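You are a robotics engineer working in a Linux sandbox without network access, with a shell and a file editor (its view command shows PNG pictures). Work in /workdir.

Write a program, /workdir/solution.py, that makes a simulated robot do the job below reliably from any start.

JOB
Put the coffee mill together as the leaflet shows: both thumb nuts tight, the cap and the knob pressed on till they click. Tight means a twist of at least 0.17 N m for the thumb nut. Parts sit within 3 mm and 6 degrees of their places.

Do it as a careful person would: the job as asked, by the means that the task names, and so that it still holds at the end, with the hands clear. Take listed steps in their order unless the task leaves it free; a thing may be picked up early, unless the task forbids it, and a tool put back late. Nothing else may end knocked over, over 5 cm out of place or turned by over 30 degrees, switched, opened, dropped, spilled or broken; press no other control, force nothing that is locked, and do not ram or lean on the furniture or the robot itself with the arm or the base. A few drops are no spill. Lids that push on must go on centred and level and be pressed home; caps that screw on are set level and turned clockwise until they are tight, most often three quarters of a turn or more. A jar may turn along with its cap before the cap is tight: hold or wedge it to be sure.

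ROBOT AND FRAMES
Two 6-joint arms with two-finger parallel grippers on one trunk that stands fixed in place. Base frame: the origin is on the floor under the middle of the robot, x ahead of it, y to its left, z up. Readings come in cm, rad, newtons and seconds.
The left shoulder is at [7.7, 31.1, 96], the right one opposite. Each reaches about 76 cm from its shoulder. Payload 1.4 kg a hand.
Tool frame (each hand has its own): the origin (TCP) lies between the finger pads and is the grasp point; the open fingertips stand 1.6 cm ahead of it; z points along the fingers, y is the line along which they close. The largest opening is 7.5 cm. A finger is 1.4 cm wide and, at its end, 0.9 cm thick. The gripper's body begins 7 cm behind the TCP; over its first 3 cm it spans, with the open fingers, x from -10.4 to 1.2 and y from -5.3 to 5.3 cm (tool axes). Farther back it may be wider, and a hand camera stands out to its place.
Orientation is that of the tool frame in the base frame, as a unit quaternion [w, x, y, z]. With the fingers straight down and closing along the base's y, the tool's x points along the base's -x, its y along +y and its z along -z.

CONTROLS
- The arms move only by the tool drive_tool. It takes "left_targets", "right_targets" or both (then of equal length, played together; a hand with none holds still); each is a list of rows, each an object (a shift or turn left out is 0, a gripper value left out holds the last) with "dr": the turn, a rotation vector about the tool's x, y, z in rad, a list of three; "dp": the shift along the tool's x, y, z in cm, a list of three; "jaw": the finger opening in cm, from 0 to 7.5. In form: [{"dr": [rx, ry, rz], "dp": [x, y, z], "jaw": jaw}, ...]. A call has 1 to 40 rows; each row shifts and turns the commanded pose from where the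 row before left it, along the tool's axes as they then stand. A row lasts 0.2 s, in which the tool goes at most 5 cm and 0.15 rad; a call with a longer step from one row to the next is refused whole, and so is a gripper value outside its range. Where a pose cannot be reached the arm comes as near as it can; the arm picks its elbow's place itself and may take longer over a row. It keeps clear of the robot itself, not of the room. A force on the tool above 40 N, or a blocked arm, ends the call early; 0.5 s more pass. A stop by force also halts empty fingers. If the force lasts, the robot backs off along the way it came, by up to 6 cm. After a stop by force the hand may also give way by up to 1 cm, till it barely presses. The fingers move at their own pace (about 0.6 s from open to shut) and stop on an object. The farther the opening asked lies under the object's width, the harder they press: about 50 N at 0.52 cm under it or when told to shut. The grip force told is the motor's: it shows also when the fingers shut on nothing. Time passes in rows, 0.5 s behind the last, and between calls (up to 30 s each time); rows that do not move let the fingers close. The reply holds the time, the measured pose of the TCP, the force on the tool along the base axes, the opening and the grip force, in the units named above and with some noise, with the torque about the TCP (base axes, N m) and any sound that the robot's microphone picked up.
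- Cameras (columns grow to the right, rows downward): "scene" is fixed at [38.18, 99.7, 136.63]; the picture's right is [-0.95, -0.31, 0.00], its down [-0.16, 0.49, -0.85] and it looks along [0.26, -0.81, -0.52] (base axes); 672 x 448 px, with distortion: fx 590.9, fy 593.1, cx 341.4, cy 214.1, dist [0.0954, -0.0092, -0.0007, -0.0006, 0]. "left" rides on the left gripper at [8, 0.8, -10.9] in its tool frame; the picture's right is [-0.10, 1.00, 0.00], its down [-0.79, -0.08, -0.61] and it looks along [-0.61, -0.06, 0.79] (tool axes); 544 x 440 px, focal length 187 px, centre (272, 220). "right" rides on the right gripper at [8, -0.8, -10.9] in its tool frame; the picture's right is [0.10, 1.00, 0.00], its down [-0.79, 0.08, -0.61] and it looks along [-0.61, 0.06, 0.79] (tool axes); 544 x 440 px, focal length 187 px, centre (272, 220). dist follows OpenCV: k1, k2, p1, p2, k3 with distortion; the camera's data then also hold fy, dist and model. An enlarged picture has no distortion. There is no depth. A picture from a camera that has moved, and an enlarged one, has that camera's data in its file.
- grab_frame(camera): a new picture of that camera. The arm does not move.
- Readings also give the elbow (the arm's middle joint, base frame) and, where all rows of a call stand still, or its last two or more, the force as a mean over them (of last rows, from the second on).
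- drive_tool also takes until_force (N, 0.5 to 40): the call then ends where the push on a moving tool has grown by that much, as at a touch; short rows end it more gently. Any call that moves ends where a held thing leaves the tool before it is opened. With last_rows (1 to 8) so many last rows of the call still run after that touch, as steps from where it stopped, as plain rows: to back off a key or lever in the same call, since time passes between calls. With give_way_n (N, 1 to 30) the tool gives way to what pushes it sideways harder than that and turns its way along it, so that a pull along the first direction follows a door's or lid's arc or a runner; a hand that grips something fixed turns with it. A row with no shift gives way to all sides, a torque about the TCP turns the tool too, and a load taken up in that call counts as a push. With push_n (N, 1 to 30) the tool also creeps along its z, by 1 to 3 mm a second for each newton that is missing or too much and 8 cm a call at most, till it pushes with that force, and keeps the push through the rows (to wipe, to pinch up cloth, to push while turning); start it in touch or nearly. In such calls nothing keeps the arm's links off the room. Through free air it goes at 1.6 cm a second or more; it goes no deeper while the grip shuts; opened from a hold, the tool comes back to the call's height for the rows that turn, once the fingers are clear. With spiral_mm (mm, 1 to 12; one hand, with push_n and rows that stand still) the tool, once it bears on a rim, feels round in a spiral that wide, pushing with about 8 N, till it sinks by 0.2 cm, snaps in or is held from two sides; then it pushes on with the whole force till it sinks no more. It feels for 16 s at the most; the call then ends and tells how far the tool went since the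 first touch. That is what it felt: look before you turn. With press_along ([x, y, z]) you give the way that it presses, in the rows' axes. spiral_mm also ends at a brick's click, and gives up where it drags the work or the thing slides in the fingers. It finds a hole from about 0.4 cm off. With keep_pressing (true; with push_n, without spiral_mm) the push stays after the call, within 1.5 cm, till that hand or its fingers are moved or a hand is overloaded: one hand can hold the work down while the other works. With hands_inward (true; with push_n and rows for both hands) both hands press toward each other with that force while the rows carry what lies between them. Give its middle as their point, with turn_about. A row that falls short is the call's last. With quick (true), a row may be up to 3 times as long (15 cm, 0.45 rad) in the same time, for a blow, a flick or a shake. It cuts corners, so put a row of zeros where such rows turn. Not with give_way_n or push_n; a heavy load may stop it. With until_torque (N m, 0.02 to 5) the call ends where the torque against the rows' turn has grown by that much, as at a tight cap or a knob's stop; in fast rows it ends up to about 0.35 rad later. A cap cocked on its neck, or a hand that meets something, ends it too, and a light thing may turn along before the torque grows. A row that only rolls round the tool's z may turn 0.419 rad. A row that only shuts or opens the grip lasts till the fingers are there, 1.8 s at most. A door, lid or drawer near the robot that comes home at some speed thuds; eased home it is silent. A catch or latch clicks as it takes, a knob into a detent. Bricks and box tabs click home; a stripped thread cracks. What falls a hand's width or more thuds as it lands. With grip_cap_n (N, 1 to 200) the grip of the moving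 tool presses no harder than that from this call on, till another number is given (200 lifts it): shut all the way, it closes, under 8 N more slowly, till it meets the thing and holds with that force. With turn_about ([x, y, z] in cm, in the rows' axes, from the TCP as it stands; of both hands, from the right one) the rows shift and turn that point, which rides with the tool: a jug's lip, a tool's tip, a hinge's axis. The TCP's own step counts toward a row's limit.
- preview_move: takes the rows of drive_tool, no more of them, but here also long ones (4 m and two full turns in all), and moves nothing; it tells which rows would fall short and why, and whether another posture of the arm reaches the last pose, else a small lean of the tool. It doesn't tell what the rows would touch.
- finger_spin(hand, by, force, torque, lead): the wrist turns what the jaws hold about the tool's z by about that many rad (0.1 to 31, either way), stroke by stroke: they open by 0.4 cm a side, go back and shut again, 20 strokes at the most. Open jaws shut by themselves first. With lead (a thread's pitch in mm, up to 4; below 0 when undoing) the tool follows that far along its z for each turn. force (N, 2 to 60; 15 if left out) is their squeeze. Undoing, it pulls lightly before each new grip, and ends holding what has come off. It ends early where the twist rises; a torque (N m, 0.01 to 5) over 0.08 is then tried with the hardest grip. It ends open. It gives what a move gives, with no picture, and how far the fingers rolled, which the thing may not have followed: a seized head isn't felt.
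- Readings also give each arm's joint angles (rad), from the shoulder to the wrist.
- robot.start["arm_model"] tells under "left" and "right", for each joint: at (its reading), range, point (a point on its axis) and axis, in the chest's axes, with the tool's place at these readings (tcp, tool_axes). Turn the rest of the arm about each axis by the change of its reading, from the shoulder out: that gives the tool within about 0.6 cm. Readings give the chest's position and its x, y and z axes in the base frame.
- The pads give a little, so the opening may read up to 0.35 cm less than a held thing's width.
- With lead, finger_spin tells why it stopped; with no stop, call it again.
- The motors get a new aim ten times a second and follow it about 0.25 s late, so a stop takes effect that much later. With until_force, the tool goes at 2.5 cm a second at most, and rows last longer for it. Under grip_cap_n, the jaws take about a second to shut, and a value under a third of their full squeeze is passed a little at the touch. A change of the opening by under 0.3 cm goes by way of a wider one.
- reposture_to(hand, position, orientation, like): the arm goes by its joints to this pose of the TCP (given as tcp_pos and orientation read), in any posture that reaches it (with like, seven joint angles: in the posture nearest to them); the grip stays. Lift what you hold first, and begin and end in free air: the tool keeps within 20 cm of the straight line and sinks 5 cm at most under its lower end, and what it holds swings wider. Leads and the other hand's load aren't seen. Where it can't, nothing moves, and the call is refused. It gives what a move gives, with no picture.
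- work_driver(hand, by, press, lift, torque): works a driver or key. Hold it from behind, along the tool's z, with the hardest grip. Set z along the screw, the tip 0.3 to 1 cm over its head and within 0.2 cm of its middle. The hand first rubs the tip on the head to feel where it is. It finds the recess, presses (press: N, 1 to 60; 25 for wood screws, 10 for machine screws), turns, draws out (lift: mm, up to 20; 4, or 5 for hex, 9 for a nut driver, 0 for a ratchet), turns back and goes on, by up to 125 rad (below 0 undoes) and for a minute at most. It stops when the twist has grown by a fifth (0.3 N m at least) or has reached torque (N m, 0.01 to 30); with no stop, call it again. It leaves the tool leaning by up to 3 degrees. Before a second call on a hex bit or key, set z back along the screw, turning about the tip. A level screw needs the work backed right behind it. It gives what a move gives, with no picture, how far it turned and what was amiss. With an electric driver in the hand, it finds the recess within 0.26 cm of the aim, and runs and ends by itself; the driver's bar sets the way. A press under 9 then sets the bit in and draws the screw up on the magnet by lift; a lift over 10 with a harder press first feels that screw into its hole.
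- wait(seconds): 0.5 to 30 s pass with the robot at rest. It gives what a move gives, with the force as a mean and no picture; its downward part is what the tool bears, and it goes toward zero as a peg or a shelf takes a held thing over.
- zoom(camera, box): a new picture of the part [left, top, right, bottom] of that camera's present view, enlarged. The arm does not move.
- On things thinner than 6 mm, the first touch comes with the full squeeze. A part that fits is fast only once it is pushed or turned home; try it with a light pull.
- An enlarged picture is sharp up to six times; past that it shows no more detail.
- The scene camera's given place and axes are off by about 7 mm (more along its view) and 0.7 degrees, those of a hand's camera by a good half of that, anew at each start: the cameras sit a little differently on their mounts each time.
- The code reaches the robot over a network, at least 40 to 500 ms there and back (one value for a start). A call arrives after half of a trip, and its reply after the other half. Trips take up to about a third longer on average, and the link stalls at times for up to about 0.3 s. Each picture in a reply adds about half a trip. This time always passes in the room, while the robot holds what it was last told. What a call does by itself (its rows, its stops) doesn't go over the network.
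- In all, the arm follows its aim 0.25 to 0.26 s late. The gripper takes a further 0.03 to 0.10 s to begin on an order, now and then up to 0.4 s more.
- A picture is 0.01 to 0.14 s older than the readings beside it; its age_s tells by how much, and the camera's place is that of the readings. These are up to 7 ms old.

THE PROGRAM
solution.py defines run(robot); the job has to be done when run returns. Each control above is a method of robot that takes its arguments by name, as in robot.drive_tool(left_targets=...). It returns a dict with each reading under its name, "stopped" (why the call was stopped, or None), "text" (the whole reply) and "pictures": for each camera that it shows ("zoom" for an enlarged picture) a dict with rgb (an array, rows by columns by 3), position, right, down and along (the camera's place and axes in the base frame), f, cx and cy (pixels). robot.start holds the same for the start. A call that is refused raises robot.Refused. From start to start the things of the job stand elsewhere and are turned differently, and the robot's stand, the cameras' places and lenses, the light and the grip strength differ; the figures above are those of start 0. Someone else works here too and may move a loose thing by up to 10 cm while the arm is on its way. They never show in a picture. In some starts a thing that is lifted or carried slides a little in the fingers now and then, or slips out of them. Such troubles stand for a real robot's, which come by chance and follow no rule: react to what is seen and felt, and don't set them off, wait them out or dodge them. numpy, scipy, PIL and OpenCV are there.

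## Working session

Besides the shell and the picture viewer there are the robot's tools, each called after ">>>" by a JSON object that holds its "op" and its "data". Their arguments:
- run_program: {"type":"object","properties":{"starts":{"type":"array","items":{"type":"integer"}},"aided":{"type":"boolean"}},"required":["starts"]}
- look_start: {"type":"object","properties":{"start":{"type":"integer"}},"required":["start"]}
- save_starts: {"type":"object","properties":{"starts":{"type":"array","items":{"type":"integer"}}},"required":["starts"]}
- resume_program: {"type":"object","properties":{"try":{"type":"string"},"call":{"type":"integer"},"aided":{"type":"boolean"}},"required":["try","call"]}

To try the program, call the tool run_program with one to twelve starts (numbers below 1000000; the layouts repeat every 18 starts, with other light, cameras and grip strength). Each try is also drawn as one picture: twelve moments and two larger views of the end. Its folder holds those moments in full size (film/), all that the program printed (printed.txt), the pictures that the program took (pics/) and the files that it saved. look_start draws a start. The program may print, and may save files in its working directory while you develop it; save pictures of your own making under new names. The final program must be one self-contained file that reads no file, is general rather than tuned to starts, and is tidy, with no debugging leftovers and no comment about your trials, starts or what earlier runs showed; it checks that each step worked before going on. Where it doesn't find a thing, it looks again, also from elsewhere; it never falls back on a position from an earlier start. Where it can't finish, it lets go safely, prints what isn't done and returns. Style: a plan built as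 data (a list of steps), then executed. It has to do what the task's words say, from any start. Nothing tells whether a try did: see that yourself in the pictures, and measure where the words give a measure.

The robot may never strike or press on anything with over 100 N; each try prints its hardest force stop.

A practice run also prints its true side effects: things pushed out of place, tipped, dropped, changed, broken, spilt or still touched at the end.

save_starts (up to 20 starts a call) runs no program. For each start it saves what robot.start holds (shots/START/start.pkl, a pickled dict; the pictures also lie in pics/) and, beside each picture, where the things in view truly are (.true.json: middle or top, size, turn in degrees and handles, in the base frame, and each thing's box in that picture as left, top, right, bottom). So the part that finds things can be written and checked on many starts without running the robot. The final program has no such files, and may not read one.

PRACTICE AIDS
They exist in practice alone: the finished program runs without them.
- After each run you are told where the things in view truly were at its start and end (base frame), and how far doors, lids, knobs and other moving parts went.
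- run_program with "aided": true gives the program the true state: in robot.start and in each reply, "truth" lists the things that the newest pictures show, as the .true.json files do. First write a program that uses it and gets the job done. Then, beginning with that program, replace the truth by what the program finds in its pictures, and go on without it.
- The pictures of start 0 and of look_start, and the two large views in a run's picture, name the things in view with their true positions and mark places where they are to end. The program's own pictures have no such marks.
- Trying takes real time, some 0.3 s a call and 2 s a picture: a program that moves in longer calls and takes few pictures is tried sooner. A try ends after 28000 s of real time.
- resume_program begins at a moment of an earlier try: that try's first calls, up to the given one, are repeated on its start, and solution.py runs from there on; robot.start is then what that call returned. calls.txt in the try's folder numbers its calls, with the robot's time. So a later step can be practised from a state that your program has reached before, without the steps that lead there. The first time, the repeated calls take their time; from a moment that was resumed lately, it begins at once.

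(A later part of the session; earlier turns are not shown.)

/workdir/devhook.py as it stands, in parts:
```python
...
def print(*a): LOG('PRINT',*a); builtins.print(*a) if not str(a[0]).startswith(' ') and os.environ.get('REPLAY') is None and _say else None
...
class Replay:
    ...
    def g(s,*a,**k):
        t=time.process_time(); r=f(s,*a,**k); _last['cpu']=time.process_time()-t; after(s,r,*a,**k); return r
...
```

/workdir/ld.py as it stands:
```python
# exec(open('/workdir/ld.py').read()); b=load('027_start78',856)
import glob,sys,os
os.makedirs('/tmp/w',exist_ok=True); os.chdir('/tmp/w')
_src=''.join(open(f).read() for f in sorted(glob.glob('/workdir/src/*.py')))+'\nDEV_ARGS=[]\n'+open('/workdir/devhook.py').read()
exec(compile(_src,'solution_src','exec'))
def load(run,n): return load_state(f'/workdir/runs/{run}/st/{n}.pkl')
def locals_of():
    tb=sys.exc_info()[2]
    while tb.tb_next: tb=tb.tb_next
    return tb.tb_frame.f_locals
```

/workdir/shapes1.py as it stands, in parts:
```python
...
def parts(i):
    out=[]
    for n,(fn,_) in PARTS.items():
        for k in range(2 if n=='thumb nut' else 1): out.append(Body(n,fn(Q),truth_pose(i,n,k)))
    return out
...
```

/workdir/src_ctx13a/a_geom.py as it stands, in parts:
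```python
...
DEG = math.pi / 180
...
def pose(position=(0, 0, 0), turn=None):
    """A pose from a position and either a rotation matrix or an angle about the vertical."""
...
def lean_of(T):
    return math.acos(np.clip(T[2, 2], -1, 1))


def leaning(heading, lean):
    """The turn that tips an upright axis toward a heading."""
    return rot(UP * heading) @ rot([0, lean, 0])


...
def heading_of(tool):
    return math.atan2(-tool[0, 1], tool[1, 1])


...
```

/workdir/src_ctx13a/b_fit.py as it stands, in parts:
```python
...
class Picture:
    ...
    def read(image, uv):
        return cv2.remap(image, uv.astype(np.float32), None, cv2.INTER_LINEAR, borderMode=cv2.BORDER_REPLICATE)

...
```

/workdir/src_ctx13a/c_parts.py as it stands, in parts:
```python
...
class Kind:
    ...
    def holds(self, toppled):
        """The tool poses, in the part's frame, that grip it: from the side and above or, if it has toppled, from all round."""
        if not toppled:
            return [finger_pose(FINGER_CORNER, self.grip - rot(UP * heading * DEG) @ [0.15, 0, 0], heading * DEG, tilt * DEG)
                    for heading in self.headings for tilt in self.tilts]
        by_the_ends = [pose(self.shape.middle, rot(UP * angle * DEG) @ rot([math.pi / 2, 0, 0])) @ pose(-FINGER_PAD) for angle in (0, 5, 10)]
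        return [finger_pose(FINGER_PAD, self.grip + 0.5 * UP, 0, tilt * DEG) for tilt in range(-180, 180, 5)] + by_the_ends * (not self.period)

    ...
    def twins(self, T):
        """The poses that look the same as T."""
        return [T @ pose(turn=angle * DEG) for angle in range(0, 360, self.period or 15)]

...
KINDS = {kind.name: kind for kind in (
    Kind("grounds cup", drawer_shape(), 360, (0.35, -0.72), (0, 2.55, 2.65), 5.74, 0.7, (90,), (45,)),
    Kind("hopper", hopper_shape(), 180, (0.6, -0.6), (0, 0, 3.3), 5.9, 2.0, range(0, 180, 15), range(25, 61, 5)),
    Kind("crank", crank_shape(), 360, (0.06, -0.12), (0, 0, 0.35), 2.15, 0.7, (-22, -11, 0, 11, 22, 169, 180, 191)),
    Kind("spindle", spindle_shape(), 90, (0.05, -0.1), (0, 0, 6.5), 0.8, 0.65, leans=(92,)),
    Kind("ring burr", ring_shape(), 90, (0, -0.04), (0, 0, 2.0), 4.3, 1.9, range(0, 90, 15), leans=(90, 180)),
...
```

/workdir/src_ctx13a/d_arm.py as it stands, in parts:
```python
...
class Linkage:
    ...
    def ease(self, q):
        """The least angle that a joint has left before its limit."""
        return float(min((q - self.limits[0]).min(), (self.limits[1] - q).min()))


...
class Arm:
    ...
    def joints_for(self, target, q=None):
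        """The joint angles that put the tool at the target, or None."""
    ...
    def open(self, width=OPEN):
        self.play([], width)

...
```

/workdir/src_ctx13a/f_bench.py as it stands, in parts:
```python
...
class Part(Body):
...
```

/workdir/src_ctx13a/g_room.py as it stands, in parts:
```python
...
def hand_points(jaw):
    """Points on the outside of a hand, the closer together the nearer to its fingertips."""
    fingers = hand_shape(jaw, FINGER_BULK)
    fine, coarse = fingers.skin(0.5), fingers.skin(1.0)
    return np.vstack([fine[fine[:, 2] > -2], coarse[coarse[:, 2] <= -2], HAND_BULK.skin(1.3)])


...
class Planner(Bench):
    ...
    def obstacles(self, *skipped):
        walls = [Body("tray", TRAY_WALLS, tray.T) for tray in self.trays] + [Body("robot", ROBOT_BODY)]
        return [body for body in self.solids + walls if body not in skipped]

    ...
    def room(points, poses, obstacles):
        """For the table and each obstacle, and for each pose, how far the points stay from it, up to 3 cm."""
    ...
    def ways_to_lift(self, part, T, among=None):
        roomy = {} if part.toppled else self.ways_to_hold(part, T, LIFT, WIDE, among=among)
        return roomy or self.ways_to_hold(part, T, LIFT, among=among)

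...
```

```bash
cd /workdir && cat src/d_arm.py
```

```text
# ---------------------------------------------------------------- the arms

JOINTS = [0, 1, 3, 4, 5, 6]
TRAIL = np.array([0.28, 0.82, 0.61, 0.55, 0.38, 0.38]) * DEG   # by friction, each joint stays this far behind its aim
SCATTER = np.array([0.08, 0.2, 0.2, 0.2, 0.15, 0.15]) * DEG     # and comes to rest about this far off
STIFFNESS = np.array([80.0, 80.0, 80.0, 10.0, 10.0, 10.0])      # N m per rad
ELBOW_STRAIGHT, ELBOW_STEADY = 0.24, 0.95   # an arm that is stretched farther than the second angle sways


class Trouble(Exception):
    """A step did not go as planned."""


class Slipped(Trouble):
    """What the fingers held has left them."""


class Caught(Exception):
    """A hand does not come free, so that any further move would drag things along."""


FAULTS = Trouble, ArithmeticError, LookupError, StopIteration, ValueError


def gap_between(T, target, point=None):
    """The shift of a point riding on T and the turn, both in base axes, that bring T to the target."""
    point = T[:3, 3] if point is None else point
    return np.r_[apply(target @ inv(T), point) - point, rotvec(target[:3, :3] @ T[:3, :3].T)]


def blend(a, b, share):
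    gap = share * gap_between(a, b)
    return pose(a[:3, 3] + gap[:3], rot(gap[3:]) @ a[:3, :3])


def eased(count):
    """Shares of a way, one for each row, that start and end slowly."""
    shares = np.arange(1, count + 1) / count
    return shares - 0.6 * np.sin(2 * math.pi * shares) / (2 * math.pi)


def size_of(gap, lever=20.0):
    return max(norm(gap[:3]), lever * norm(gap[3:]))


def camera_pose(view):
    return pose(view["position"], Rotation.from_matrix(np.c_[view["right"], view["down"], view["along"]]).as_matrix())


def joint_change(J, gap):
    """The small change of the joint angles that closes a gap at the tool."""
    weights = np.array([1, 1, 1, 20, 20, 20.0])
    J = weights[:, None] * J
    return np.linalg.solve(J.T @ J + 0.2 * np.eye(6), J.T @ (weights * gap))


class Linkage:
    """The arm's kinematics as its motors tell them."""

    def __init__(self, model, chest):
        self.zero = np.array(model["at"])[JOINTS]
        self.limits = np.array(model["range"])[JOINTS].T
        self.limits[0, 2] = ELBOW_STRAIGHT + 0.15
        self.pivots = np.array(model["point"])[JOINTS] + chest
        self.axes = np.array([unit(model["axis"][k]) for k in JOINTS])
        self.tool = pose(np.add(model["tcp"], chest), Rotation.from_matrix(np.transpose(model["tool_axes"])).as_matrix())

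    def unfold(self, q):
        """The tool's pose, and the pivots and axes of the joints."""
        T, pivots, axes = np.eye(4), [], []
        for pivot, axis, angle in zip(self.pivots, self.axes, q - self.zero):
            pivots.append(T[:3, :3] @ pivot + T[:3, 3])
            axes.append(T[:3, :3] @ axis)
            R = rot(axis * angle)
            T = T @ pose(pivot - R @ pivot, R)
        return T @ self.tool, np.array(pivots), np.array(axes)

    def forward(self, q):
        """The tool's pose, and its Jacobian about the TCP in base axes."""
        T, pivots, axes = self.unfold(q)
        return T, np.c_[np.cross(axes, T[:3, 3] - pivots), axes].T

    def skeleton(self, q):
        """Points along the middle of the forearm, the hand and its camera."""
        T, pivots, _ = self.unfold(q)
        hand = apply(T, [(-4.4, 0, z) for z in (-24, -19, -14, -9)] + [(-1, 0, -3), (1, 0, -11), (6, 0, -12)])
        return np.vstack([np.linspace(pivots[2], pivots[3], 7), hand])

    def ease(self, q):
        """The least angle that a joint has left before its limit."""
        return float(min((q - self.limits[0]).min(), (self.limits[1] - q).min()))


class Calibration:
    """Learns from pictures how the tool's true pose differs from the one that the motors tell.

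    A Kalman filter over the arm's footing, its joints' offsets and play, the tool's seat, and a local rest that fades.
    """

    PIVOT = np.array([45.0, 0.0, 85.0])
    LOCAL = np.r_[[0.12] * 3, [0.17 * DEG] * 3]

    def __init__(self, linkage):
        self.linkage = linkage
        self.state = np.zeros(30)
        self.covariance = np.diag(np.r_[2, 2, 1, np.array([0.7, 1.2, 3, 0.5, 1, 1.5, 2.3, 1.5, 2.8]) * DEG,
                                        np.array([0.05, 0.15, 0.1, 0.1, 0.05, 0.05]) * DEG,
                                        [0.25] * 3, [0.4 * DEG] * 3, self.LOCAL] ** 2)

    def predict(self, q, slack=0.0):
        footing, offsets, play, seat, local = self.state.reshape(5, 6)
        T, J = self.linkage.forward(q + offsets + play * slack)
        T = shifted(turned(T @ from_twist(seat), footing[3:], self.PIVOT), footing[:3] + local[:3])
        return turned(T, local[3:], T[:3, 3]), J

    def features(self, q, slack):
        """How the tool's pose, along its own axes, depends on the state."""
        T, J = self.predict(q, slack)
        footing, back = np.eye(6), np.kron(np.eye(2), T[:3, :3].T)
        footing[:3, 3:] = np.cross(np.eye(3), T[:3, 3] - self.PIVOT).T
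        return np.hstack([back @ footing, back @ J, back @ (J * slack), np.eye(6), back])

    def doubt(self, q, slack):
        F = self.features(q, slack)
        return F @ self.covariance @ F.T + np.linalg.inv(spread(0.02, 0.04))

    def fade(self, distance):
        keep = np.r_[np.ones(24), np.full(6, math.exp(-distance / 25))]
        self.state *= keep
        self.covariance = self.covariance * np.outer(keep, keep) + np.diag((1 - keep ** 2) * np.r_[np.zeros(24), self.LOCAL] ** 2)

    def learn(self, q, slack, seen, covariance):
        doubt = self.doubt(q, slack)
        gain = self.covariance @ self.features(q, slack).T @ np.linalg.inv(doubt)
        self.covariance = self.covariance - gain @ (doubt - covariance) @ gain.T
        for _ in range(2):
            self.state += gain @ to_twist(inv(self.predict(q, slack)[0]) @ seen)


class Arm:
    """One arm with its hand and camera. All poses that it takes and tells are true ones, not those of the motors."""

    def __init__(self, robot, side):
        self.robot, self.side, self.other, self.held = robot, side, None, None
        start = robot.start
        self.linkage = Linkage(start["arm_model"][side], np.array(start["chest position"]))
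        self.calibration = Calibration(self.linkage)
        self.base = self.linkage.pivots[0]
        self.tool = Body(side + " tool")
        self.fingers = Body(side + " fingers", parent=self.tool)
        self.palm = Body(side + " palm", PALM, parent=self.tool)
        self.q = self.aim = np.array(start[side + "_joint angles"])[JOINTS]
        self.sag, self.trail, self.jaw = np.zeros(6), TRAIL.copy(), None
        self.run = math.inf     # the length of the shifts that the motors have summed up since they were told a pose outright
        self.take(start)
        self.aim = self.q.copy()
        view = start["pictures"][side]
        self.mount = inv(self.linkage.forward(self.q)[0]) @ camera_pose(view)
        self.camera = Body(side + " camera", None, self.mount, self.tool)
        self.lens = Picture(view, self.camera)

    def take(self, reply):
        q = np.array(reply[self.side + "_joint angles"])[JOINTS]
        T, J = self.linkage.forward(q)
        q = q + J[:3].T @ np.linalg.solve(J[:3] @ J[:3].T + 200 * np.eye(3), reply[self.side + "_tcp_pos"] - T[:3, 3])
        self.calibration.fade(size_of(J @ (q - self.q)))
        self.note(q)
        self.force = np.array(reply[self.side + "_wrist_force"])
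        self.torque = np.array(reply[self.side + "_ft_torque"])
        jaw = float(np.clip(reply[self.side + "_grip_width"], 0, OPEN))
        if self.jaw is None or abs(jaw - self.jaw) > 0.06:
            self.jaw, self.fingers.shape = jaw, hand_shape(jaw)

    def note(self, q):
        self.q = q
        self.tool.T = self.calibration.predict(q, self.slack)[0]

    @property
    def T(self):
        return self.tool.T

    @property
    def lag(self):
        """How far the joints are behind their aims, beyond what the load explains."""
        return self.aim - self.q - self.give(self.q)

    @property
    def slack(self):
        return np.clip(self.lag / self.trail, -1, 1)

    @property
    def strained(self):
        """Whether some joint is farther behind its aim than friction explains."""
        return bool((np.abs(self.lag) > self.trail + np.array([0.6, 1.0, 1.1, 1.4, 1.0, 1.0]) * DEG).any())

    def azimuth(self, point):
        return math.atan2(point[1] - self.base[1], point[0] - self.base[0])

    def gap_to_other(self, q, other_q=None):
        """Roughly the room between this arm at these joint angles and the other one."""
        theirs = self.other.linkage.skeleton(self.other.q if other_q is None else other_q)
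        return float(np.linalg.norm(self.linkage.skeleton(q)[:, None] - theirs, axis=2).min()) - 10

    def prior(self):
        return self.calibration.predict(self.q, self.slack)[0], np.linalg.inv(self.calibration.doubt(self.q, self.slack))

    def learn(self, fit):
        self.calibration.learn(self.q, self.slack, self.T, np.linalg.inv(fit.information(self.tool)))
        self.note(self.q)

    def joints_for(self, target, q=None):
        """The joint angles that put the tool at the target, or None."""
        q = np.array([-self.azimuth(target[:3, 3]), 0.6, 1.3, 0.7, 1.57, 0]) if q is None else q
        last = np.inf
        for _ in range(30):
            T, J = self.calibration.predict(q)
            gap = gap_between(T, target)
            size = math.hypot(norm(gap[:3]), 20 * norm(gap[3:]))
            if size < 0.005:
                return q
            if size > 0.995 * last:
                break
            last, change = size, joint_change(J, gap)
            q = np.clip(q + change * min(1, 0.5 / np.abs(change).max()), *self.linkage.limits)
        return None

    def jacobian(self, point=None):
        J = self.calibration.predict(self.q)[1]
        if point is not None:
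            J[:3] += np.cross(J[3:].T, point - self.T[:3, 3]).T
        return J

    def play(self, aims, jaw=None, jaw_first=False, **options):
        """Gives the motors these joint aims, one a row, and the fingers an opening: meanwhile, or first."""
        rows = [{"dp": [0, 0, 0]}] if jaw_first or not aims else []
        before, here = self.aim, self.linkage.forward(self.aim)[0]
        for aim in aims:
            there, first = self.linkage.forward(aim)[0], here
            length = size_of(gap_between(here, there), 33)
            stretch = abs(aim[2] - self.aim[2]) * (aim[2] < ELBOW_STEADY)
            count, self.run = int(max(length / 4.8, stretch / 0.07)) + 1, self.run + length + 0.5
            for k in range(count):
                step = blend(first, there, (k + 1) / count)
                twist = to_twist(inv(here) @ step)
                rows.append({"dp": twist[:3].tolist(), "dr": twist[3:].tolist()})
                here = step
            self.aim = aim
        if jaw is not None:
            rows[0]["jaw"] = float(np.clip(jaw, 0, OPEN))
        for first in range(0, len(rows), 40):
            try:
                reply = self.robot.drive_tool(**{self.side + "_targets": rows[first:first + 40]}, **options)
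            except self.robot.Refused as refusal:
                self.aim = before
                raise Trouble(f"a move of the {self.side} arm was refused: {refusal}") from refusal
            self.take(reply)
            self.other.take(reply)
            if self.held and re.search(r"heard:.*(snap|click)", reply["text"]):
                self.held.clicked = True
            stop = reply["stopped"] or next((line for line in reply["text"].splitlines() if "out of reach" in line), "")
            if stop:
                self.aim, self.run = self.q.copy(), math.inf
            if "left the tool" in stop or (self.held and self.jaw < 0.35 * self.held.width):
                raise Slipped(f"the part slipped out of the {self.side} hand")
            if stop:
                raise Trouble(f"the {self.side} arm stopped: {stop}")
        return reply

    def resync(self):
        """In free air, tells the motors outright to stay where they are, since a long sum of shifts drifts from its aim."""
        aim = self.q + self.give(self.q)
        if self.run > 90 and self.linkage.ease(aim) > 0.1:
            T = self.linkage.forward(aim)[0]
            with contextlib.suppress(self.robot.Refused):
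                reply = self.robot.reposture_to(hand=self.side, position=T[:3, 3].tolist(), like=np.insert(aim, 2, 0).tolist(),
                                                orientation=np.roll(Rotation.from_matrix(T[:3, :3]).as_quat(), 1).tolist())
                self.aim, self.run = aim, 0.0
                self.take(reply)

    def follow(self, poses, jaw=None, free=True, push=(0, 0, 0), **options):
        """Passes through the poses, aiming ahead of each joint by what holds it back.

        free: it touches nothing, so that its lag tells its friction; push: a force (N, base axes) that it is to exert.
        """
        lead = self.slack
        if free:
            self.resync()
        aims, q, mark, way = [], self.q, self.q, np.zeros(6)
        for target in poses:
            q = self.joints_for(target, q)
            if q is None:
                raise Trouble(f"the {self.side} arm does not reach that far")
            moved = np.abs(q - mark) > 0.6 * SCATTER
            way, mark = np.where(moved, np.sign(q - mark), way), np.where(moved, q, mark)
            aims.append(q + self.give(q, push) + np.where(way, way, lead) * self.trail)
        reply = self.play(aims, jaw, **options)
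        if free:
            surprise = np.clip(np.abs(way) * self.lag - way * self.trail, -2 * SCATTER, 2 * SCATTER)
            self.sag += 0.07 * surprise
            self.trail = np.clip(self.trail + 0.05 * way * surprise, 0.6 * TRAIL, 1.6 * TRAIL)
        return reply

    def give(self, q, push=(0, 0, 0)):
        """How far the soft joints give way when the fingertips bear their load and exert a force."""
        force = np.add(push, UP * (self.held.kind.weight if self.held else 0.0))
        if not force.any():
            return self.sag
        T, J = self.calibration.predict(q)
        return self.sag + J.T @ np.r_[force, np.cross(T[:3, :3] @ (0, 0, 1.0), force)] / 100 / STIFFNESS

    def twist(self, point):
        """The torque (N m) on the tool about the vertical through a point."""
        return float(self.torque[2] + np.cross(self.T[:3, 3] - point, self.force)[2] / 100)

    def relax(self):
        """Stops pushing."""
        self.play([self.q + self.give(self.q)])

    def move(self, *waypoints, step=3.0, jaw=None, free=True):
        """Straight from waypoint to waypoint, by about a step (cm) a row, easing in and out."""
        poses = []
        for a, b in zip((self.T,) + waypoints, waypoints):
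            poses += [blend(a, b, share) for share in eased(int(1.3 * size_of(gap_between(a, b)) / step) + 1)]
        return self.follow(poses, jaw, free)

    def settle(self, target, side, ahead, turn, point, way=UP, tries=8):
        """Nudges the fewest joints till a point on the tool is at its target; tells how many tolerances it is still off.

        It may stay off by side across the way and by ahead along it (cm), and by a turn (degrees).
        """
        riding, weights = apply(inv(self.T), point), np.eye(6) / (turn * DEG)
        weights[:3, :3] = np.eye(3) / side + np.outer(way, way) * (1 / ahead - 1 / side)
        for attempt in range(tries + 1):
            point = apply(self.T, riding)
            gap = weights @ gap_between(self.T, target, point)
            miss = max(norm(gap[:3] - way * (gap[:3] @ way)), abs(gap[:3] @ way), norm(gap[3:]))
            if miss < 1 or attempt == tries or (attempt and self.strained):
                return miss
            J = weights @ self.jacobian(point)
            noise, options = ((J * SCATTER) ** 2).sum(0), []
            for chosen in np.array(list(itertools.product((False, True), repeat=6))[1:]):
                change = np.zeros(6)
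                change[chosen] = np.linalg.solve(J[:, chosen].T @ J[:, chosen] + np.eye(chosen.sum()) * 100, J[:, chosen].T @ gap)
                options.append((norm(gap - J @ change) ** 2 + 0.5 * noise[chosen].sum() + 0.03 * chosen.sum(), change))
            self.nudge(min(options, key=lambda option: option[0])[1])

    def nudge(self, change):
        """Moves some joints by small angles and leaves the others stuck where they are."""
        way = np.sign(change)
        lead = way * np.clip(way * self.lag, 0.85 * self.trail, self.trail + 3 * SCATTER)
        idle = np.clip(self.lag, -0.75 * self.trail, 0.75 * self.trail)
        return self.play([self.q + self.give(self.q) + np.where(way, change + lead, idle)])

    def brace(self, target):
        """Takes up the joints' friction in the directions toward a target, so that they will all start together."""
        q = self.joints_for(target, self.q)
        if q is not None:
            way = np.sign(q - self.q) * (np.abs(q - self.q) > 0.6 * SCATTER)
            self.play([np.where(way, self.q + self.give(self.q) + 0.75 * way * self.trail, self.aim)])

    def dip(self, target, point, way, gap=0.65, depth=0.4):
        """Lowers a point on the tool through its target by the shoulder alone, which keeps it exactly on one arc.

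        Tells whether it could be lined up for that.
        """
        riding = apply(inv(self.T), point)
        rate = self.jacobian(point)[:, 1]
        per_cm, mark = 1 / (rate[:3] @ way), apply(target, riding)
        above = shifted(turned(target, -gap * per_cm * rate[3:], mark), -gap * per_cm * rate[:3])
        if self.settle(above, 0.06, 0.3, 1.2, point, unit(per_cm * rate[:3])) > 4:
            return False
        self.nudge(np.eye(6)[1] * per_cm * max(0.1, depth + (mark - apply(self.T, riding)) @ way))
        return True

    def open(self, width=OPEN):
        self.play([], width)

    def shut(self, force):
        self.play([], 0, grip_cap_n=force)
        return self.jaw

    def shoot(self, point, radius):
        if point is None:
            return self.robot.grab_frame(camera=self.side)["pictures"][self.side]
        local, size = apply(inv(self.camera.world), point), self.lens.size
        half = size / 2 * np.clip(2 * self.lens.f * radius / max(local[2], 1.0) / size[1], 1 / 6, 1)
        middle = np.clip(self.lens.pixels(local), half, size - half)
        return self.robot.zoom(camera=self.side, box=np.r_[middle - half, middle + half].tolist())["pictures"]["zoom"]

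    def picture(self, point=None, radius=0.0):
        """The camera's whole view, or an enlargement of what lies within a radius of a point, once the arm is at rest."""
        for _ in range(5):
            view = self.shoot(point, radius)
            T, J = self.linkage.forward(self.q)
            creep = gap_between(T, camera_pose(view) @ inv(self.mount))
            self.note(self.q + joint_change(J, creep))
            if size_of(creep) < 0.14:
                break
            self.robot.wait(seconds=0.5)
        return Picture(view, self.camera)
```

```bash
cd /workdir && cat devmore.py dry.py; sed -n 1,219p src/a_geom.py | grep -n "def \|class " ; grep -n "def leaning" -A8 src/a_geom.py; grep -n "def resting" -A8 src/a_geom.py; grep -n "def finger_pose" -A10 src/a_geom.py;  grep -n "def tool_pose" -A10 src/a_geom.py; grep -n "def yaw_of" -A16 src/a_geom.py
```

```text
import types,io
def G(g): return np.r_[g[:3],g[3:]/DEG]
def _mod():
    m=types.ModuleType(__name__); m.__dict__.update(globals()); sys.modules[__name__]=m
_named={**{'k'+k:v for k,v in KINDS.items()},**{'s'+k:v.shape for k,v in KINDS.items()},**{k:v for k,v in globals().items() if isinstance(v,Shape)}}
class _P(pickle.Pickler):
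    def persistent_id(s,o):
        if isinstance(o,Proxy): return 'robot'
        if isinstance(o,(Shape,Kind,Seat)): return next((k for k,v in _named.items() if v is o),None)
def save_state(bench,name):
    if __name__!='__main__': _mod()
    os.makedirs('st',exist_ok=True)
    for a in bench.arms:
        for k in ('rgb','smooth','gx','gy','maps'): a.lens.__dict__.pop(k,None)
    with open(f'st/{_calls[0]}.pkl','wb') as f: _P(f).dump(bench)
    LOG('STATE',name,_calls[0])
def load_state(path,robot=None):
    class U(pickle.Unpickler):
        def persistent_load(s,k): return robot if k=='robot' else _named[k]
        def find_class(s,m,n): return globals()[n] if n in globals() and m in('<run_path>','__main__','solution') else super().find_class(m,n)
    b=U(open(path,'rb')).load()
    return b
def before(cls,name,f0):
    if not hasattr(cls,name): return
    f=getattr(cls,name)
    def g(s,*a,**k): f0(s,*a,**k); return f(s,*a,**k)
    setattr(cls,name,g)
_best=best_of
def best_of(*a,**k):
    r=_best(*a,**k); _last['fit']=r[1] or _last.get('fit'); return r
Part.width=property(lambda s:s.__dict__.get("width",s.kind.width),lambda s,v:s.__dict__.__setitem__("width",v)); Part.toppled=False; Part.clicked=False; Part.seen_from=np.array([20,0,100.]); Arm.run=math.inf
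_tw=[]
def _sw(s,r,end,*a,**k): _tw.append(s.arm.twist(s.nut.place)-.07); LOG('  swing %.0f'%(end/DEG),'twist %.2f'%s.arm.twist(s.nut.place),'jaw',s.arm.jaw,'off',rot(-UP*end)@gap_between(s.tool(end),s.arm.T,s.nut.place+UP)[:3])
hook(NutTurner,'swing',_sw)
hook(NutTurner,'__init__',lambda s,r,*a:LOG('stroke',s.arm.side,s.high/DEG,s.low/DEG))
hook(NutTurner,'gauge',lambda s,r:LOG('gauge',round(s.left,3),round(_last['fit'].match(s.nut),2)))
before(NutTurner,'pull_tight',lambda s:_tw.clear())
hook(NutTurner,'pull_tight',lambda s,r:LOG('  firm',r,np.array(_tw[1:])))
hook(Fitter,'on_course',lambda s,r,arm,seat:LOG('  course',r,G(gap_between(s.at(seat,seat.loose,arm.held.world),arm.held.world))))
hook(Fitter,'find_crank',lambda s,r,*a:LOG('  crank',round(_last['fit'].match(s.mounted('crank')),2),round(wrap(yaw_of(s.mounted('crank').world)-yaw_of(s.mill.T))/DEG,1),'cpu %.1f'%_last['cpu']))
_rs=Arm.resync
def _r(s):
    n=_calls[0]; q=s.q; need=s.run>90; _rs(s)
    if need: LOG('   resync',s.side,'REFUSED' if s.run else 'moved',(s.q-q)/DEG)
Arm.resync=_r
hook(Bench,'orient',lambda s,r,arm:LOG('  orient cpu %.1f'%_last['cpu'],'mill',s.mill.place,round(yaw_of(s.mill.T)/DEG,1)) if _last['cpu']>3 else None)
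PLAN=build_plan(); build_plan=lambda:list(PLAN)
_named.update({'seat%d'%k:st[1] for k,st in enumerate(PLAN)})
def _pre(action):
    def f(s,seat):
        if sys._getframe(2).f_code.co_name not in ('execute','experiment'): return
        s.dev_step=[k for k,st in enumerate(PLAN) if st[0]==action and st[1] is seat][0]; save_state(s,seat.part); LOG('=== STEP',action,seat.part)
    return f
if 'quick' in DEV_ARGS:
    def _t(s,seat): s.part_in(seat).attach(s.mill)
    Assembler.tighten=_t
if 'soft' in DEV_ARGS:
    _tight=Assembler.tighten
    def _t(s,seat):
        try: _tight(s,seat)
        except Exception as e:
            LOG(traceback.format_exc()); print('soft: tighten failed: '+str(e)[:80]); s.recover(seat,e)
    Assembler.tighten=_t
for _a in {a for a,_ in PLAN}: before(Assembler,_a,_pre(_a))
before(Handler,'grip',lambda s,part,g:LOG('pick',part.name,g.arm.side,'score %.2f'%g.score,'tilt %.0f'%(180-lean_of(g.hold)/DEG),'heads',np.array([heading_of(g.source@g.hold),heading_of(g.goal@g.hold)])/DEG))
hook(Planner,'route',lambda s,r,arm,*a:LOG(' route',arm.side,[T[:3,3].round().tolist() for T in r],'cpu %.1f'%_last['cpu']))
def inhand(arm):
    p=arm.held; T=inv(pose(arm.T[:3,3],heading_of(arm.T)))@p.world; c=apply(inv(pose(arm.T[:3,3],heading_of(arm.T))),apply(arm.T,FINGER_CORNER))
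    return np.r_[apply(T,p.kind.grip)-c,T[:2,2]/DEG,yaw_of(T)/DEG]
def _ins(s,r,arm,*a,**k): LOG('  inspect',round(_last['fit'].match(arm.held),2),'inhand',inhand(arm)); overlay(_last['fit'].outlines,'inspect')
hook(Handler,'inspect',_ins)
def inmill(s,T): T=inv(s.mill.T)@T; return np.r_[T[:3,3],T[:2,2]/DEG,yaw_of(T)/DEG]
def _si(s,r,arm,step,*a,**k):
    f=_last['fit']; LOG('  sight',{b.name:[round(float(t.mean()),2) for t in v] for b,v in f.support.items()},'inhand',inhand(arm),'part',inmill(s,arm.held.world),'guide',inmill(s,s.guide(step).world)); overlay(f.outlines,'sight')
hook(Assembler,'sight',_si)
_feed=Fitter.feed
def _fd(arm,*a):
    r=_feed(arm,*a); LOG('  feed %.2f'%r,arm.force); return r
Fitter.feed=staticmethod(_fd)
def _ch(s,r,arm,part,*a,**k): LOG('CHECK',part.name,r,round(s.distance(part,a[0]),2),round(_last['fit'].match(part),2),inmill(s,part.world)); overlay(_last['fit'].outlines,'check')
hook(Assembler,'locate',_ch)
_state=[a for a in DEV_ARGS if a.endswith('.pkl')]
if _state:
    def run(robot):
        bench=load_state(_state[0],robot); _calls[0]=int(os.path.basename(_state[0])[:-4])
        execute(bench,PLAN[bench.dev_step:])
_exp=[a for a in DEV_ARGS if a.endswith('.py')]
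if _exp:
    exec(open(_exp[0]).read())
if _exp and _state:
    def run(robot):
        bench=load_state(_state[0],robot); _calls[0]=int(os.path.basename(_state[0])[:-4])
        experiment(bench,robot)
_shoot=Arm.shoot
def _sh(s,*a):
    v=_shoot(s,*a); c=size_of(gap_between(s.linkage.forward(s.q)[0],camera_pose(v)@inv(s.mount)))
    if c>0.07: LOG('   creep',s.side,round(c,2),'elbow',round(s.q[2]/DEG))
    return v
Arm.shoot=_sh
# dry run of the whole plan with a perfect robot: tests planning only.  python dry.py LAYOUT [seed for moved parts]
exec(open('/workdir/ideal.py').read())
def LOG(*a): pass
def G(g): return g
stats={'rows':0,'rests':0,'blind':0,'mingap':99}
def follow(s,poses,jaw=None,free=True,push=(0,0,0),**o):
    for T in poses:
        q=s.joints_for(T,s.q)
        if q is None: raise Trouble(f'the {s.side} arm does not reach that far')
        s.q=s.aim=q; stats['rows']+=1
    stats['mingap']=min(stats['mingap'],s.gap_to_other(s.q))
    s.tool.T=s.calibration.predict(s.q)[0]
    if jaw is not None: setjaw(s,jaw or 2.2)
    if s.held and s.held.seat: s.held.clicked=True
    return {'text':'click'}
def setjaw(s,j): s.jaw=j; s.fingers.shape=hand_shape(j)
Arm.follow=follow; Arm.relax=lambda s:None; Arm.open=lambda s,w=OPEN:setjaw(s,w)
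Arm.settle=lambda s,T,*a,**k:0*bool(follow(s,[T])); Arm.resync=lambda s:None; Fitter.on_course=lambda *a:True
Arm.dip=lambda s,T,*a,**k:follow(s,[T])
Arm.picture=lambda *a,**k:None; Bench.focus_on_mill=lambda *a:None; Arm.learn=lambda *a:None; Arm.twist=lambda *a:.3
class Fit:
    def __init__(s,*a,**k): pass
_g=Handler.grip
def grip(s,part,g):
    Arm.shut=lambda a,f:(setjaw(a,part.kind.width),part.kind.width)[1]
    notes.append(f'{part.name[-6:]}:{g.arm.side[0]}{180-lean_of(g.hold)/DEG:.0f}({g.score:.1f})'); _g(s,part,g)
Handler.grip=grip
Scout.look_over=lambda *a:None; Fitter.find_crank=lambda *a:None; Bench.orient=lambda *a:None; Bench.examine=lambda *a:1; Handler.inspect=lambda *a:1; Fitter.sight=lambda *a:None
NutTurner.gauge=lambda s:setattr(s.nut,'T',s.bench.at(s.seat,0))
_ni=NutTurner.__init__
def ni(s,*a): _ni(s,*a); notes.append('[%s%.0f]'%(s.arm.side[0],(s.high-s.low)/DEG))
NutTurner.__init__=ni
def locate(s,arm,part,seat,far):
    if s.action!='fit': part.T=s.at(seat,0)
    return True
Fitter.locate=locate
def feed(arm,home,*a): follow(arm,[home]); return 0
Fitter.feed=staticmethod(feed)
_w=Planner.watch
def watch(s,arm,*work):
    _w(s,arm,*work); d=norm((arm.camera.place-s.mill.place)[:2])
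    if arm.T[2,3]>99.9 and arm.T[0,3]<31: notes.append('BLIND')
    elif d>36: notes.append('w%.0f'%d)
Planner.watch=watch
i=int(sys.argv[1]); b=ideal(i); notes=[]; t=time.process_time()
for arm in b.arms: follow(arm,[tool_pose((40,arm.base[1],100),0,.5)])
rng=np.random.default_rng(int(os.environ['MOVE'])) if 'MOVE' in os.environ else None
first,last=map(int,os.environ.get('STEPS','0,99').split(','))
assemble(b,first)
def displace(name):
    p=next(p for p in b.parts if p.name==name and not p.seat)
    for _ in range(200):
        a=rng.uniform(0,6.28); T=pose(b.on_floor(p.place+rng.uniform(3,10)*np.array([np.cos(a),np.sin(a),0]))[0],yaw_of(p.T)+rng.normal(0,.1))
        if b.room(p.kind.skin,[shifted(T,.1*UP)],b.obstacles(p))[:-1].min()>0.05 and b.room(p.kind.skin,[T],[o for o in b.solids if o is not p])[:-1].min()>1: p.T=T; return
try:
    for b.action,seat in PLAN[first:last]:
        if rng and b.action in('fit','press_on') and seat.part!='spindle' and rng.random()<.5: displace(seat.part); notes.append('*')
        getattr(b,b.action)(seat)
    b.stand_down(); res='ok'
except Trouble as e:
    res=f'FAIL {b.action} {seat.part}: {e}'; tb=sys.exc_info()[2]; names=[]
    while tb.tb_next: tb=tb.tb_next; names.append(tb.tb_frame.f_code.co_name)
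    L=tb.tb_frame.f_locals
    if 'nodes' in L:
        a=L['arm']; print(names,'nodes',[T[:3,3].round().tolist() for T in L['nodes']],'reached',L['reached'],'ends',[round(r,2) for _,r in L['ends']],'apart',L['apart'],'other',a.other.T[:3,3],'gap',a.gap_to_other(a.joints_for(L['goal'])),heading_of(a.T)/DEG,heading_of(L['goal'])/DEG)
        for T in (a.T,L['goal']): print({o.name:round(r,2) for o,r in zip(L['obstacles']+[Body('table')],b.room(L['points'],[T],L['obstacles'])[:,0]) if r<3})
print(i,res,'rows',stats['rows'],'gap %.1f'%stats['mingap'],'cpu %.0f'%(time.process_time()-t),' '.join(notes))
22:def norm(v):
26:def unit(v):
30:def wrap(angle, period=2 * math.pi):
34:def rot(vector):
38:def rotvec(matrix):
42:def pose(position=(0, 0, 0), turn=None):
51:def inv(T):
55:def apply(T, points):
59:def from_twist(x):
63:def to_twist(T):
67:def shifted(T, shift):
71:def turned(T, vector, about):
77:def yaw_of(T):
81:def lean_of(T):
85:def leaning(heading, lean):
90:def tool_pose(position, heading, tilt):
95:def finger_pose(point, position, heading, tilt):
101:def heading_of(tool):
107:def loft(rings):
120:def circle(radius, z, n=40):
125:def rectangle(half_x, half_y, z, corner=0.0):
132:def lathe(*profile, n=40):
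136:def block(half_x, half_y, low, high, corner=0.0, fillet=0.0):
144:def placed(solid, position, turn=None):
148:def bounds(points):
153:class Shape:
156:    def __init__(self, solids, lines=(), crease=40 * DEG):
177:    def distance(self, points):
187:    def resting(self, spot, turn):
191:    def skin(self, spacing):
199:    def edges_from(self, eye):
203:    def hides(self, eye, points, slack=0.08):
85:def leaning(heading, lean):
86-    """The turn that tips an upright axis toward a heading."""
87-    return rot(UP * heading) @ rot([0, lean, 0])
88-
89-
90-def tool_pose(position, heading, tilt):
91-    """Fingers leaning forward by tilt toward the heading, closing along a level line."""
92-    return pose(position, leaning(heading, -tilt) @ np.diag([-1.0, 1.0, -1.0]))
93-
187:    def resting(self, spot, turn):
188-        """The pose in which the shape, so turned, rests on a floor with its middle over a spot."""
189-        return pose(spot - turn @ self.middle * [1, 1, 0] - UP * (self.points @ turn[2]).min(), turn)
190-
191-    def skin(self, spacing):
192-        """Points on the surface, about a spacing apart."""
193-        rng = np.random.default_rng(0)
194-        count = int(2 * self.areas.sum() / spacing ** 2)
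195-        faces = self.faces[rng.choice(len(self.faces), count, p=self.areas / self.areas.sum())]
95:def finger_pose(point, position, heading, tilt):
96-    """The tool pose that has a point of the tool at a position."""
97-    T = tool_pose((0, 0, 0), heading, tilt)
98-    return shifted(T, position - apply(T, point))
99-
100-
101-def heading_of(tool):
102-    return math.atan2(-tool[0, 1], tool[1, 1])
103-
104-
105-# ---------------------------------------------------------------- shapes
90:def tool_pose(position, heading, tilt):
91-    """Fingers leaning forward by tilt toward the heading, closing along a level line."""
92-    return pose(position, leaning(heading, -tilt) @ np.diag([-1.0, 1.0, -1.0]))
93-
94-
95-def finger_pose(point, position, heading, tilt):
96-    """The tool pose that has a point of the tool at a position."""
97-    T = tool_pose((0, 0, 0), heading, tilt)
98-    return shifted(T, position - apply(T, point))
99-
100-
77:def yaw_of(T):
78-    return math.atan2(T[1, 0] - T[0, 1], T[0, 0] + T[1, 1])
79-
80-
81-def lean_of(T):
82-    return math.acos(np.clip(T[2, 2], -1, 1))
83-
84-
85-def leaning(heading, lean):
86-    """The turn that tips an upright axis toward a heading."""
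87-    return rot(UP * heading) @ rot([0, lean, 0])
88-
89-
90-def tool_pose(position, heading, tilt):
91-    """Fingers leaning forward by tilt toward the heading, closing along a level line."""
92-    return pose(position, leaning(heading, -tilt) @ np.diag([-1.0, 1.0, -1.0]))
93-
```

```bash
cd /workdir && cat src/b_fit.py
```

```text
# ---------------------------------------------------------------- fitting shapes to pictures

def spread(shift, turn):
    """Information matrix for standard deviations of shift (cm) and turn (degrees) along a body's own axes."""
    return np.diag(np.r_[np.broadcast_to(shift, 3), np.broadcast_to(turn, 3) * DEG] ** -2.0)


class Body:
    """A pose in its parent's frame, or in the base frame, with an optional shape."""

    def __init__(self, name, shape=None, T=None, parent=None):
        self.name, self.shape, self.parent = name, shape, parent
        self.T = np.eye(4) if T is None else T

    def chain(self):
        return [self] + (self.parent.chain() if self.parent else [])

    @property
    def world(self):
        return self.parent.world @ self.T if self.parent else self.T

    @property
    def place(self):
        return self.world[:3, 3]

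    def attach(self, parent):
        T = self.world
        self.parent, self.T = parent, inv(parent.world) @ T if parent else T


class Picture:
    """An undistorted picture taken by a camera body, with its colour gradients."""

    def __init__(self, data, camera):
        self.camera, self.rgb, self.f = camera, data["rgb"], float(data["f"])
        self.centre = np.array([data["cx"] - 0.5, data["cy"] - 0.5])
        self.size = np.array(self.rgb.shape[1::-1])
        self.smooth = cv2.GaussianBlur(self.rgb.astype(np.float32), (0, 0), 0.8)
        self.gx = cv2.Sobel(self.smooth, -1, 1, 0, scale=1 / 8)
        self.gy = cv2.Sobel(self.smooth, -1, 0, 1, scale=1 / 8)
        self.grain = float(np.quantile(np.linalg.norm(self.gx[::3, ::3], axis=2), 0.3))
        self.maps = {}

    def pixels(self, local):
        return self.centre + self.f * local[..., :2] / np.maximum(local[..., 2:], 0.5)

    def project(self, points):
        return self.pixels(apply(inv(self.camera.world), points))

    def inside(self, uv, margin=3):
        return ((uv > margin) & (uv < self.size - 1 - margin)).all(-1)

    @staticmethod
    def read(image, uv):
        return cv2.remap(image, uv.astype(np.float32), None, cv2.INTER_LINEAR, borderMode=cv2.BORDER_REPLICATE)

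    def strength(self, rise, brightness):
        ratio = np.maximum(rise, 0) / (1.2 * self.grain + 0.25 + 0.008 * brightness)
        return ratio ** 2 / (ratio ** 2 + 2)

    def crossings(self, uv, normals, width):
        """The sharp edges along short lines through the points: their offsets and strengths."""
        steps = np.arange(-width - 3, width + 4)
        line = uv[:, None] + steps[:, None] * normals[:, None]
        side = 1.5 * normals[:, None, ::-1] * [1, -1]
        gx, gy = (sum(self.read(g, line + k * side) for k in (-1, 0, 1)) / 3 for g in (self.gx, self.gy))
        nx, ny = normals.T[:, :, None, None].astype(np.float32)
        across = np.linalg.norm(gx * nx + gy * ny, axis=2)
        along = np.linalg.norm(gy * nx - gx * ny, axis=2)[:, 3:-3]
        mid, before, after = across[:, 3:-3], across[:, 2:-4], across[:, 4:-2]
        rise = mid - np.minimum(across[:, :-6], across[:, 6:]) - 1.2 * along
        weight = self.strength(rise, self.read(self.smooth, line[:, 3:-3]).mean(2)) * ((mid >= before) & (mid > after))
        weight *= self.inside(line[:, 3:-3], 1) * (0.4 + 0.6 * mid / (mid.max(1, keepdims=True) + 1e-6))
        offset = steps[3:-3] + np.clip(0.5 * (before - after) / np.minimum(before - 2 * mid + after, -1e-6), -0.5, 0.5)
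        best = np.argsort(-weight, axis=1)[:, :5]
        return np.take_along_axis(offset, best, 1), np.take_along_axis(weight, best, 1)

    def edge_maps(self, slack):
        """For eight directions, how strong an edge lies within slack pixels of each pixel."""
        if not self.maps:
            xx, xy, yy = (self.gx ** 2).sum(2), (self.gx * self.gy).sum(2), (self.gy ** 2).sum(2)
            size = np.sqrt(xx + yy)
            rise = size - cv2.morphologyEx(size, cv2.MORPH_OPEN, np.ones((7, 7), np.uint8))
            strong = self.strength(0.7 * rise, self.smooth.mean(2))
            angle = np.arctan2(2 * xy, xx - yy)
            self.maps[0] = [(255 * strong * np.clip(4 * np.cos(angle - k * math.pi / 4) - 2.6, 0, 1)).astype(np.uint8)
                            for k in range(8)]
        if slack not in self.maps:
            disc = cv2.getStructuringElement(cv2.MORPH_ELLIPSE, (2 * slack + 1,) * 2)
            self.maps[slack] = [cv2.blur(cv2.dilate(layer, disc), (slack | 1,) * 2) for layer in self.maps[0]]
        return np.asarray(self.maps[slack])

    def near_edge(self, uv, radius):
        """Which of the pixels have a clear edge within the radius."""
        distance = cv2.distanceTransform((self.edge_maps(1).max(0) < 150).astype(np.uint8), cv2.DIST_L2, 3)
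        return distance[tuple(np.clip(uv, 0, self.size - 1).astype(int).T[::-1])] < radius


class Outline:
    """Points spread evenly over those edges of a body that a picture should show."""

    def __init__(self, picture, body, others=(), count=250):
        self.picture, self.body = picture, body
        shape, eye = body.shape, picture.camera.place
        view = inv(picture.camera.world) @ body.world
        ends = shape.points[shape.edges_from(inv(view)[:3, 3])]
        depths = apply(view, ends)[..., 2:]
        ends = ends + (ends[:, ::-1] - ends) * np.clip((4 - depths) / (np.abs(depths[:, ::-1] - depths) + 1e-9), 0, 1)
        uv = picture.pixels(apply(view, ends))
        lengths = np.linalg.norm(uv[:, 1] - uv[:, 0], axis=1) * (depths > 4).any(1)[:, 0]
        lengths *= ((uv.max(1) > 0) & (uv.min(1) < picture.size)).all(1)
        total = np.cumsum(lengths) + 1e-9
        marks = np.arange(0.5, total[-1], max(2.5, total[-1] / (4 * count)))
        which = np.searchsorted(total, marks)
        a, b = ends[which, 0], ends[which, 1]
        points = a + ((total[which] - marks) / lengths[which])[:, None] * (b - a)
        keep = np.flatnonzero(picture.inside(picture.pixels(apply(view, points))))
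        for other in [body] + [o for o in others if o is not body]:
            if len(keep):
                back = inv(other.world)
                keep = keep[~other.shape.hides(apply(back, eye), apply(back @ body.world, points[keep]))]
        if len(keep) > count:
            keep = keep[np.linspace(0, len(keep) - 1, count).astype(int)]
        self.points = points[keep]
        self.tangents = ((b - a) / np.linalg.norm(b - a, axis=1, keepdims=True))[keep]

    def __len__(self):
        return len(self.points)

    def project(self):
        view = inv(self.picture.camera.world) @ self.body.world
        local = apply(view, self.points)
        uv = self.picture.pixels(local)
        run = self.picture.pixels(local + 0.01 * self.tangents @ view[:3, :3].T) - uv
        return local, uv, run[:, ::-1] * [1, -1] / (np.linalg.norm(run, axis=1, keepdims=True) + 1e-12)

    def search(self, width):
        local, self.uv, self.normals = self.project()
        self.scale = self.picture.f / max(float(np.median(local[:, 2])), 2.0)
        self.width = int(np.clip(width * self.scale, 3, 40))
        self.offsets, self.weights = self.picture.crossings(self.uv, self.normals, self.width)

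    def misfit(self, sigma):
        """Per point, the softly chosen distance to an edge in pixels and the trust in it."""
        self.local, uv, _ = self.project()
        gaps = self.offsets - ((uv - self.uv) * self.normals).sum(1, keepdims=True)
        likely = self.weights * np.exp(-0.5 * (gaps / sigma) ** 2)
        total = likely.sum(1)
        return (likely * gaps).sum(1) / (total + 1e-9), total / (total + 0.15)

    def pull(self):
        """How each point's pixel distance changes with its position in the base frame."""
        depth = np.maximum(self.local[:, 2:], 0.5)
        back = -(self.normals * self.local[:, :2]).sum(1, keepdims=True) / depth
        return self.picture.f / depth * np.c_[self.normals, back] @ self.picture.camera.world[:3, :3].T

    def jacobian(self, free):
        pull, points = self.pull(), apply(self.body.world, self.points)
        J = np.zeros((len(self), 6 * len(free)))
        for k, body in enumerate(free):
            sign = (body in self.body.chain()) - (body in self.picture.camera.chain())
            if sign:
                T = body.world
                J[:, 6 * k:6 * k + 6] = sign * np.c_[pull @ T[:3, :3], np.cross(points - T[:3, 3], pull) @ T[:3, :3]]
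        return J

    def scores(self, shifts, slack):
        """Edge support for the body under each shift (base frame), with slack in cm."""
        local, _, normals = self.project()
        picture = self.picture
        maps = picture.edge_maps(int(np.clip(round(slack * picture.f / np.median(local[:, 2])), 1, 12)))
        layer = np.round(np.arctan2(normals[:, 1], normals[:, 0]) * 8 / math.pi).astype(int) % 8
        moves = (shifts @ picture.camera.world[:3, :3]).astype(np.float32)
        uv = picture.pixels(local.astype(np.float32) + moves[:, None])
        u, v = np.clip(uv + 0.5, 0, picture.size - 1).astype(int).transpose(2, 0, 1)
        return (maps[layer, v, u] * picture.inside(uv, 1)).mean(1) / 255


class Fit:
    """Moves the free bodies until the edges of the seen ones match the pictures.

    views: (picture, body) pairs; priors: body -> (expected pose, information matrix);
    width: how far the edges may be off at first, in cm.
    """

    def __init__(self, views, priors, others=(), width=0.3):
        self.free = list(priors)
        self.covariance = np.linalg.inv(self.prior(priors)[0])
        for band in [w for w in (width, width / 3) if w > 0.1] + [0.06]:
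            self.outlines = [o for o in (Outline(picture, body, others) for picture, body in views) if len(o) > 5]
            for outline in self.outlines:
                outline.search(band)
            for share in (0.5, 0.5, 0.35, 0.25, 0.18, 0.12):
                self.step(priors, share)
        self.support = {}
        for outline in self.outlines:
            trust = outline.misfit(self.noise(outline) + 0.3)[1]
            self.support.setdefault(outline.body, []).append(trust)

    @staticmethod
    def noise(outline):
        return math.hypot(0.5, 0.012 * outline.scale)

    def prior(self, priors):
        H, g = np.zeros((6 * len(self.free),) * 2), np.zeros(6 * len(self.free))
        for k, body in enumerate(self.free):
            expected, information = priors[body]
            part = slice(6 * k, 6 * k + 6)
            H[part, part], g[part] = information, information @ to_twist(inv(body.T) @ expected)
        return H, g

    def step(self, priors, share):
        H, g = self.prior(priors)
        for outline in self.outlines:
            sigma = max(share * outline.width, self.noise(outline))
            gaps, trust = outline.misfit(sigma)
            J = outline.jacobian(self.free)
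            weights = trust / sigma ** 2 * min(0.5, 40 / len(outline))
            H += J.T @ (J * weights[:, None])
            g += J.T @ (gaps * weights)
        self.covariance = np.linalg.inv(H)
        for body, change in zip(self.free, (self.covariance @ g).reshape(-1, 6)):
            body.T = body.T @ from_twist(change)

    def match(self, *bodies):
        """The share of the bodies' visible edges that were found, from 0 to about 0.85."""
        trust = np.concatenate([[]] + [trust for body in bodies for trust in self.support.get(body, [])])
        return float(trust.mean()) if len(trust) > 15 else 0.0

    def information(self, body):
        k = 6 * self.free.index(body)
        return np.linalg.inv(self.covariance[k:k + 6, k:k + 6])


def best_of(body, starts, attempt, riders=()):
    """Tries a fit from each first pose of a body, and leaves it and the riders as the best one has them.

    attempt gives a score and a fit; so does this.
    """
    bodies, results = [body, *riders], []
    first = [rider.T for rider in riders]
    for start in starts:
        for each, T in zip(bodies, [start] + first):
            each.T = T
        results.append((*attempt(), [each.T for each in bodies]))
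    score, fit, poses = max(results, key=lambda result: result[0], default=(0.0, None, [body.T] + first))
    for each, T in zip(bodies, poses):
        each.T = T
    return score, fit
```

```bash
cd /workdir && export OMP_NUM_THREADS=1 && cat > /tmp/t117.py <<'E'
exec(open('/workdir/ld.py').read())
b=load('032_start117',554)
k=KINDS['thumb nut']
T=pose([58.8,47.49,75.65],leaning(-75.9*DEG,90*DEG))
p=Part(k,T); b.parts.append(p)
t=time.process_time()
src=b.ways_to_lift(p,p.T)
print(len(src),[(a.side,n,round(g.score,1),round(180-lean_of(g.source@g.hold)/DEG),round(heading_of(g.source@g.hold)/DEG)) for (a,n),g in src.items()],time.process_time()-t)
arm=b.left
for n,hold in enumerate(k.holds(True)):
    if n<72: continue
    for tw in k.twins(T):
        tool=tw@hold
        if tool[2,2]<0.05:
            q=arm.joints_for(tool)
            print(n,round(180-lean_of(tool)/DEG),round(heading_of(tool)/DEG),round(tool[2,1],2),None if q is None else (round(arm.linkage.ease(q),2),round(q[2],2)), b.room(hand_points(2.8),[tool],b.obstacles(p)).min().round(2))
E
python /tmp/t117.py
```

```text
0 [] 0.5196021110000001
72 90 -166 0.0 None -7.9
72 75 -166 0.0 None -4.73
72 60 -166 0.0 None -1.12
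72 45 -166 0.0 None 0.48
72 30 -166 0.0 None 0.57
72 15 -166 0.0 None 0.69
72 0 -166 0.0 None 0.85
72 15 -166 0.0 None 0.67
72 30 -166 0.0 None 0.38
72 45 -166 0.0 None -0.51
72 60 -166 0.0 None -3.6
72 75 -166 0.0 None -6.48
72 90 -166 0.0 None -8.8
73 85 -166 0.0 None -6.9
73 70 -166 0.0 None -3.56
73 55 -166 0.0 None 0.14
73 40 -166 0.0 None 0.5
73 25 -166 0.0 None 0.6
73 10 -166 0.0 None 0.74
73 5 -166 0.0 None 0.79
73 20 -166 0.0 None 0.61
73 35 -166 0.0 None 0.22
73 50 -166 0.0 None -1.55
73 65 -166 0.0 None -4.61
73 80 -166 0.0 None -7.32
74 80 -166 0.0 None -5.84
74 65 -166 0.0 None -2.36
74 50 -166 0.0 None 0.46
74 35 -166 0.0 None 0.53
74 20 -166 0.0 None 0.65
74 5 -166 0.0 None 0.79
74 10 -166 0.0 None 0.72
74 25 -166 0.0 None 0.56
74 40 -166 0.0 None 0.05
74 55 -166 0.0 None -2.57
74 70 -166 0.0 None -5.57
74 85 -166 0.0 None -8.1
```

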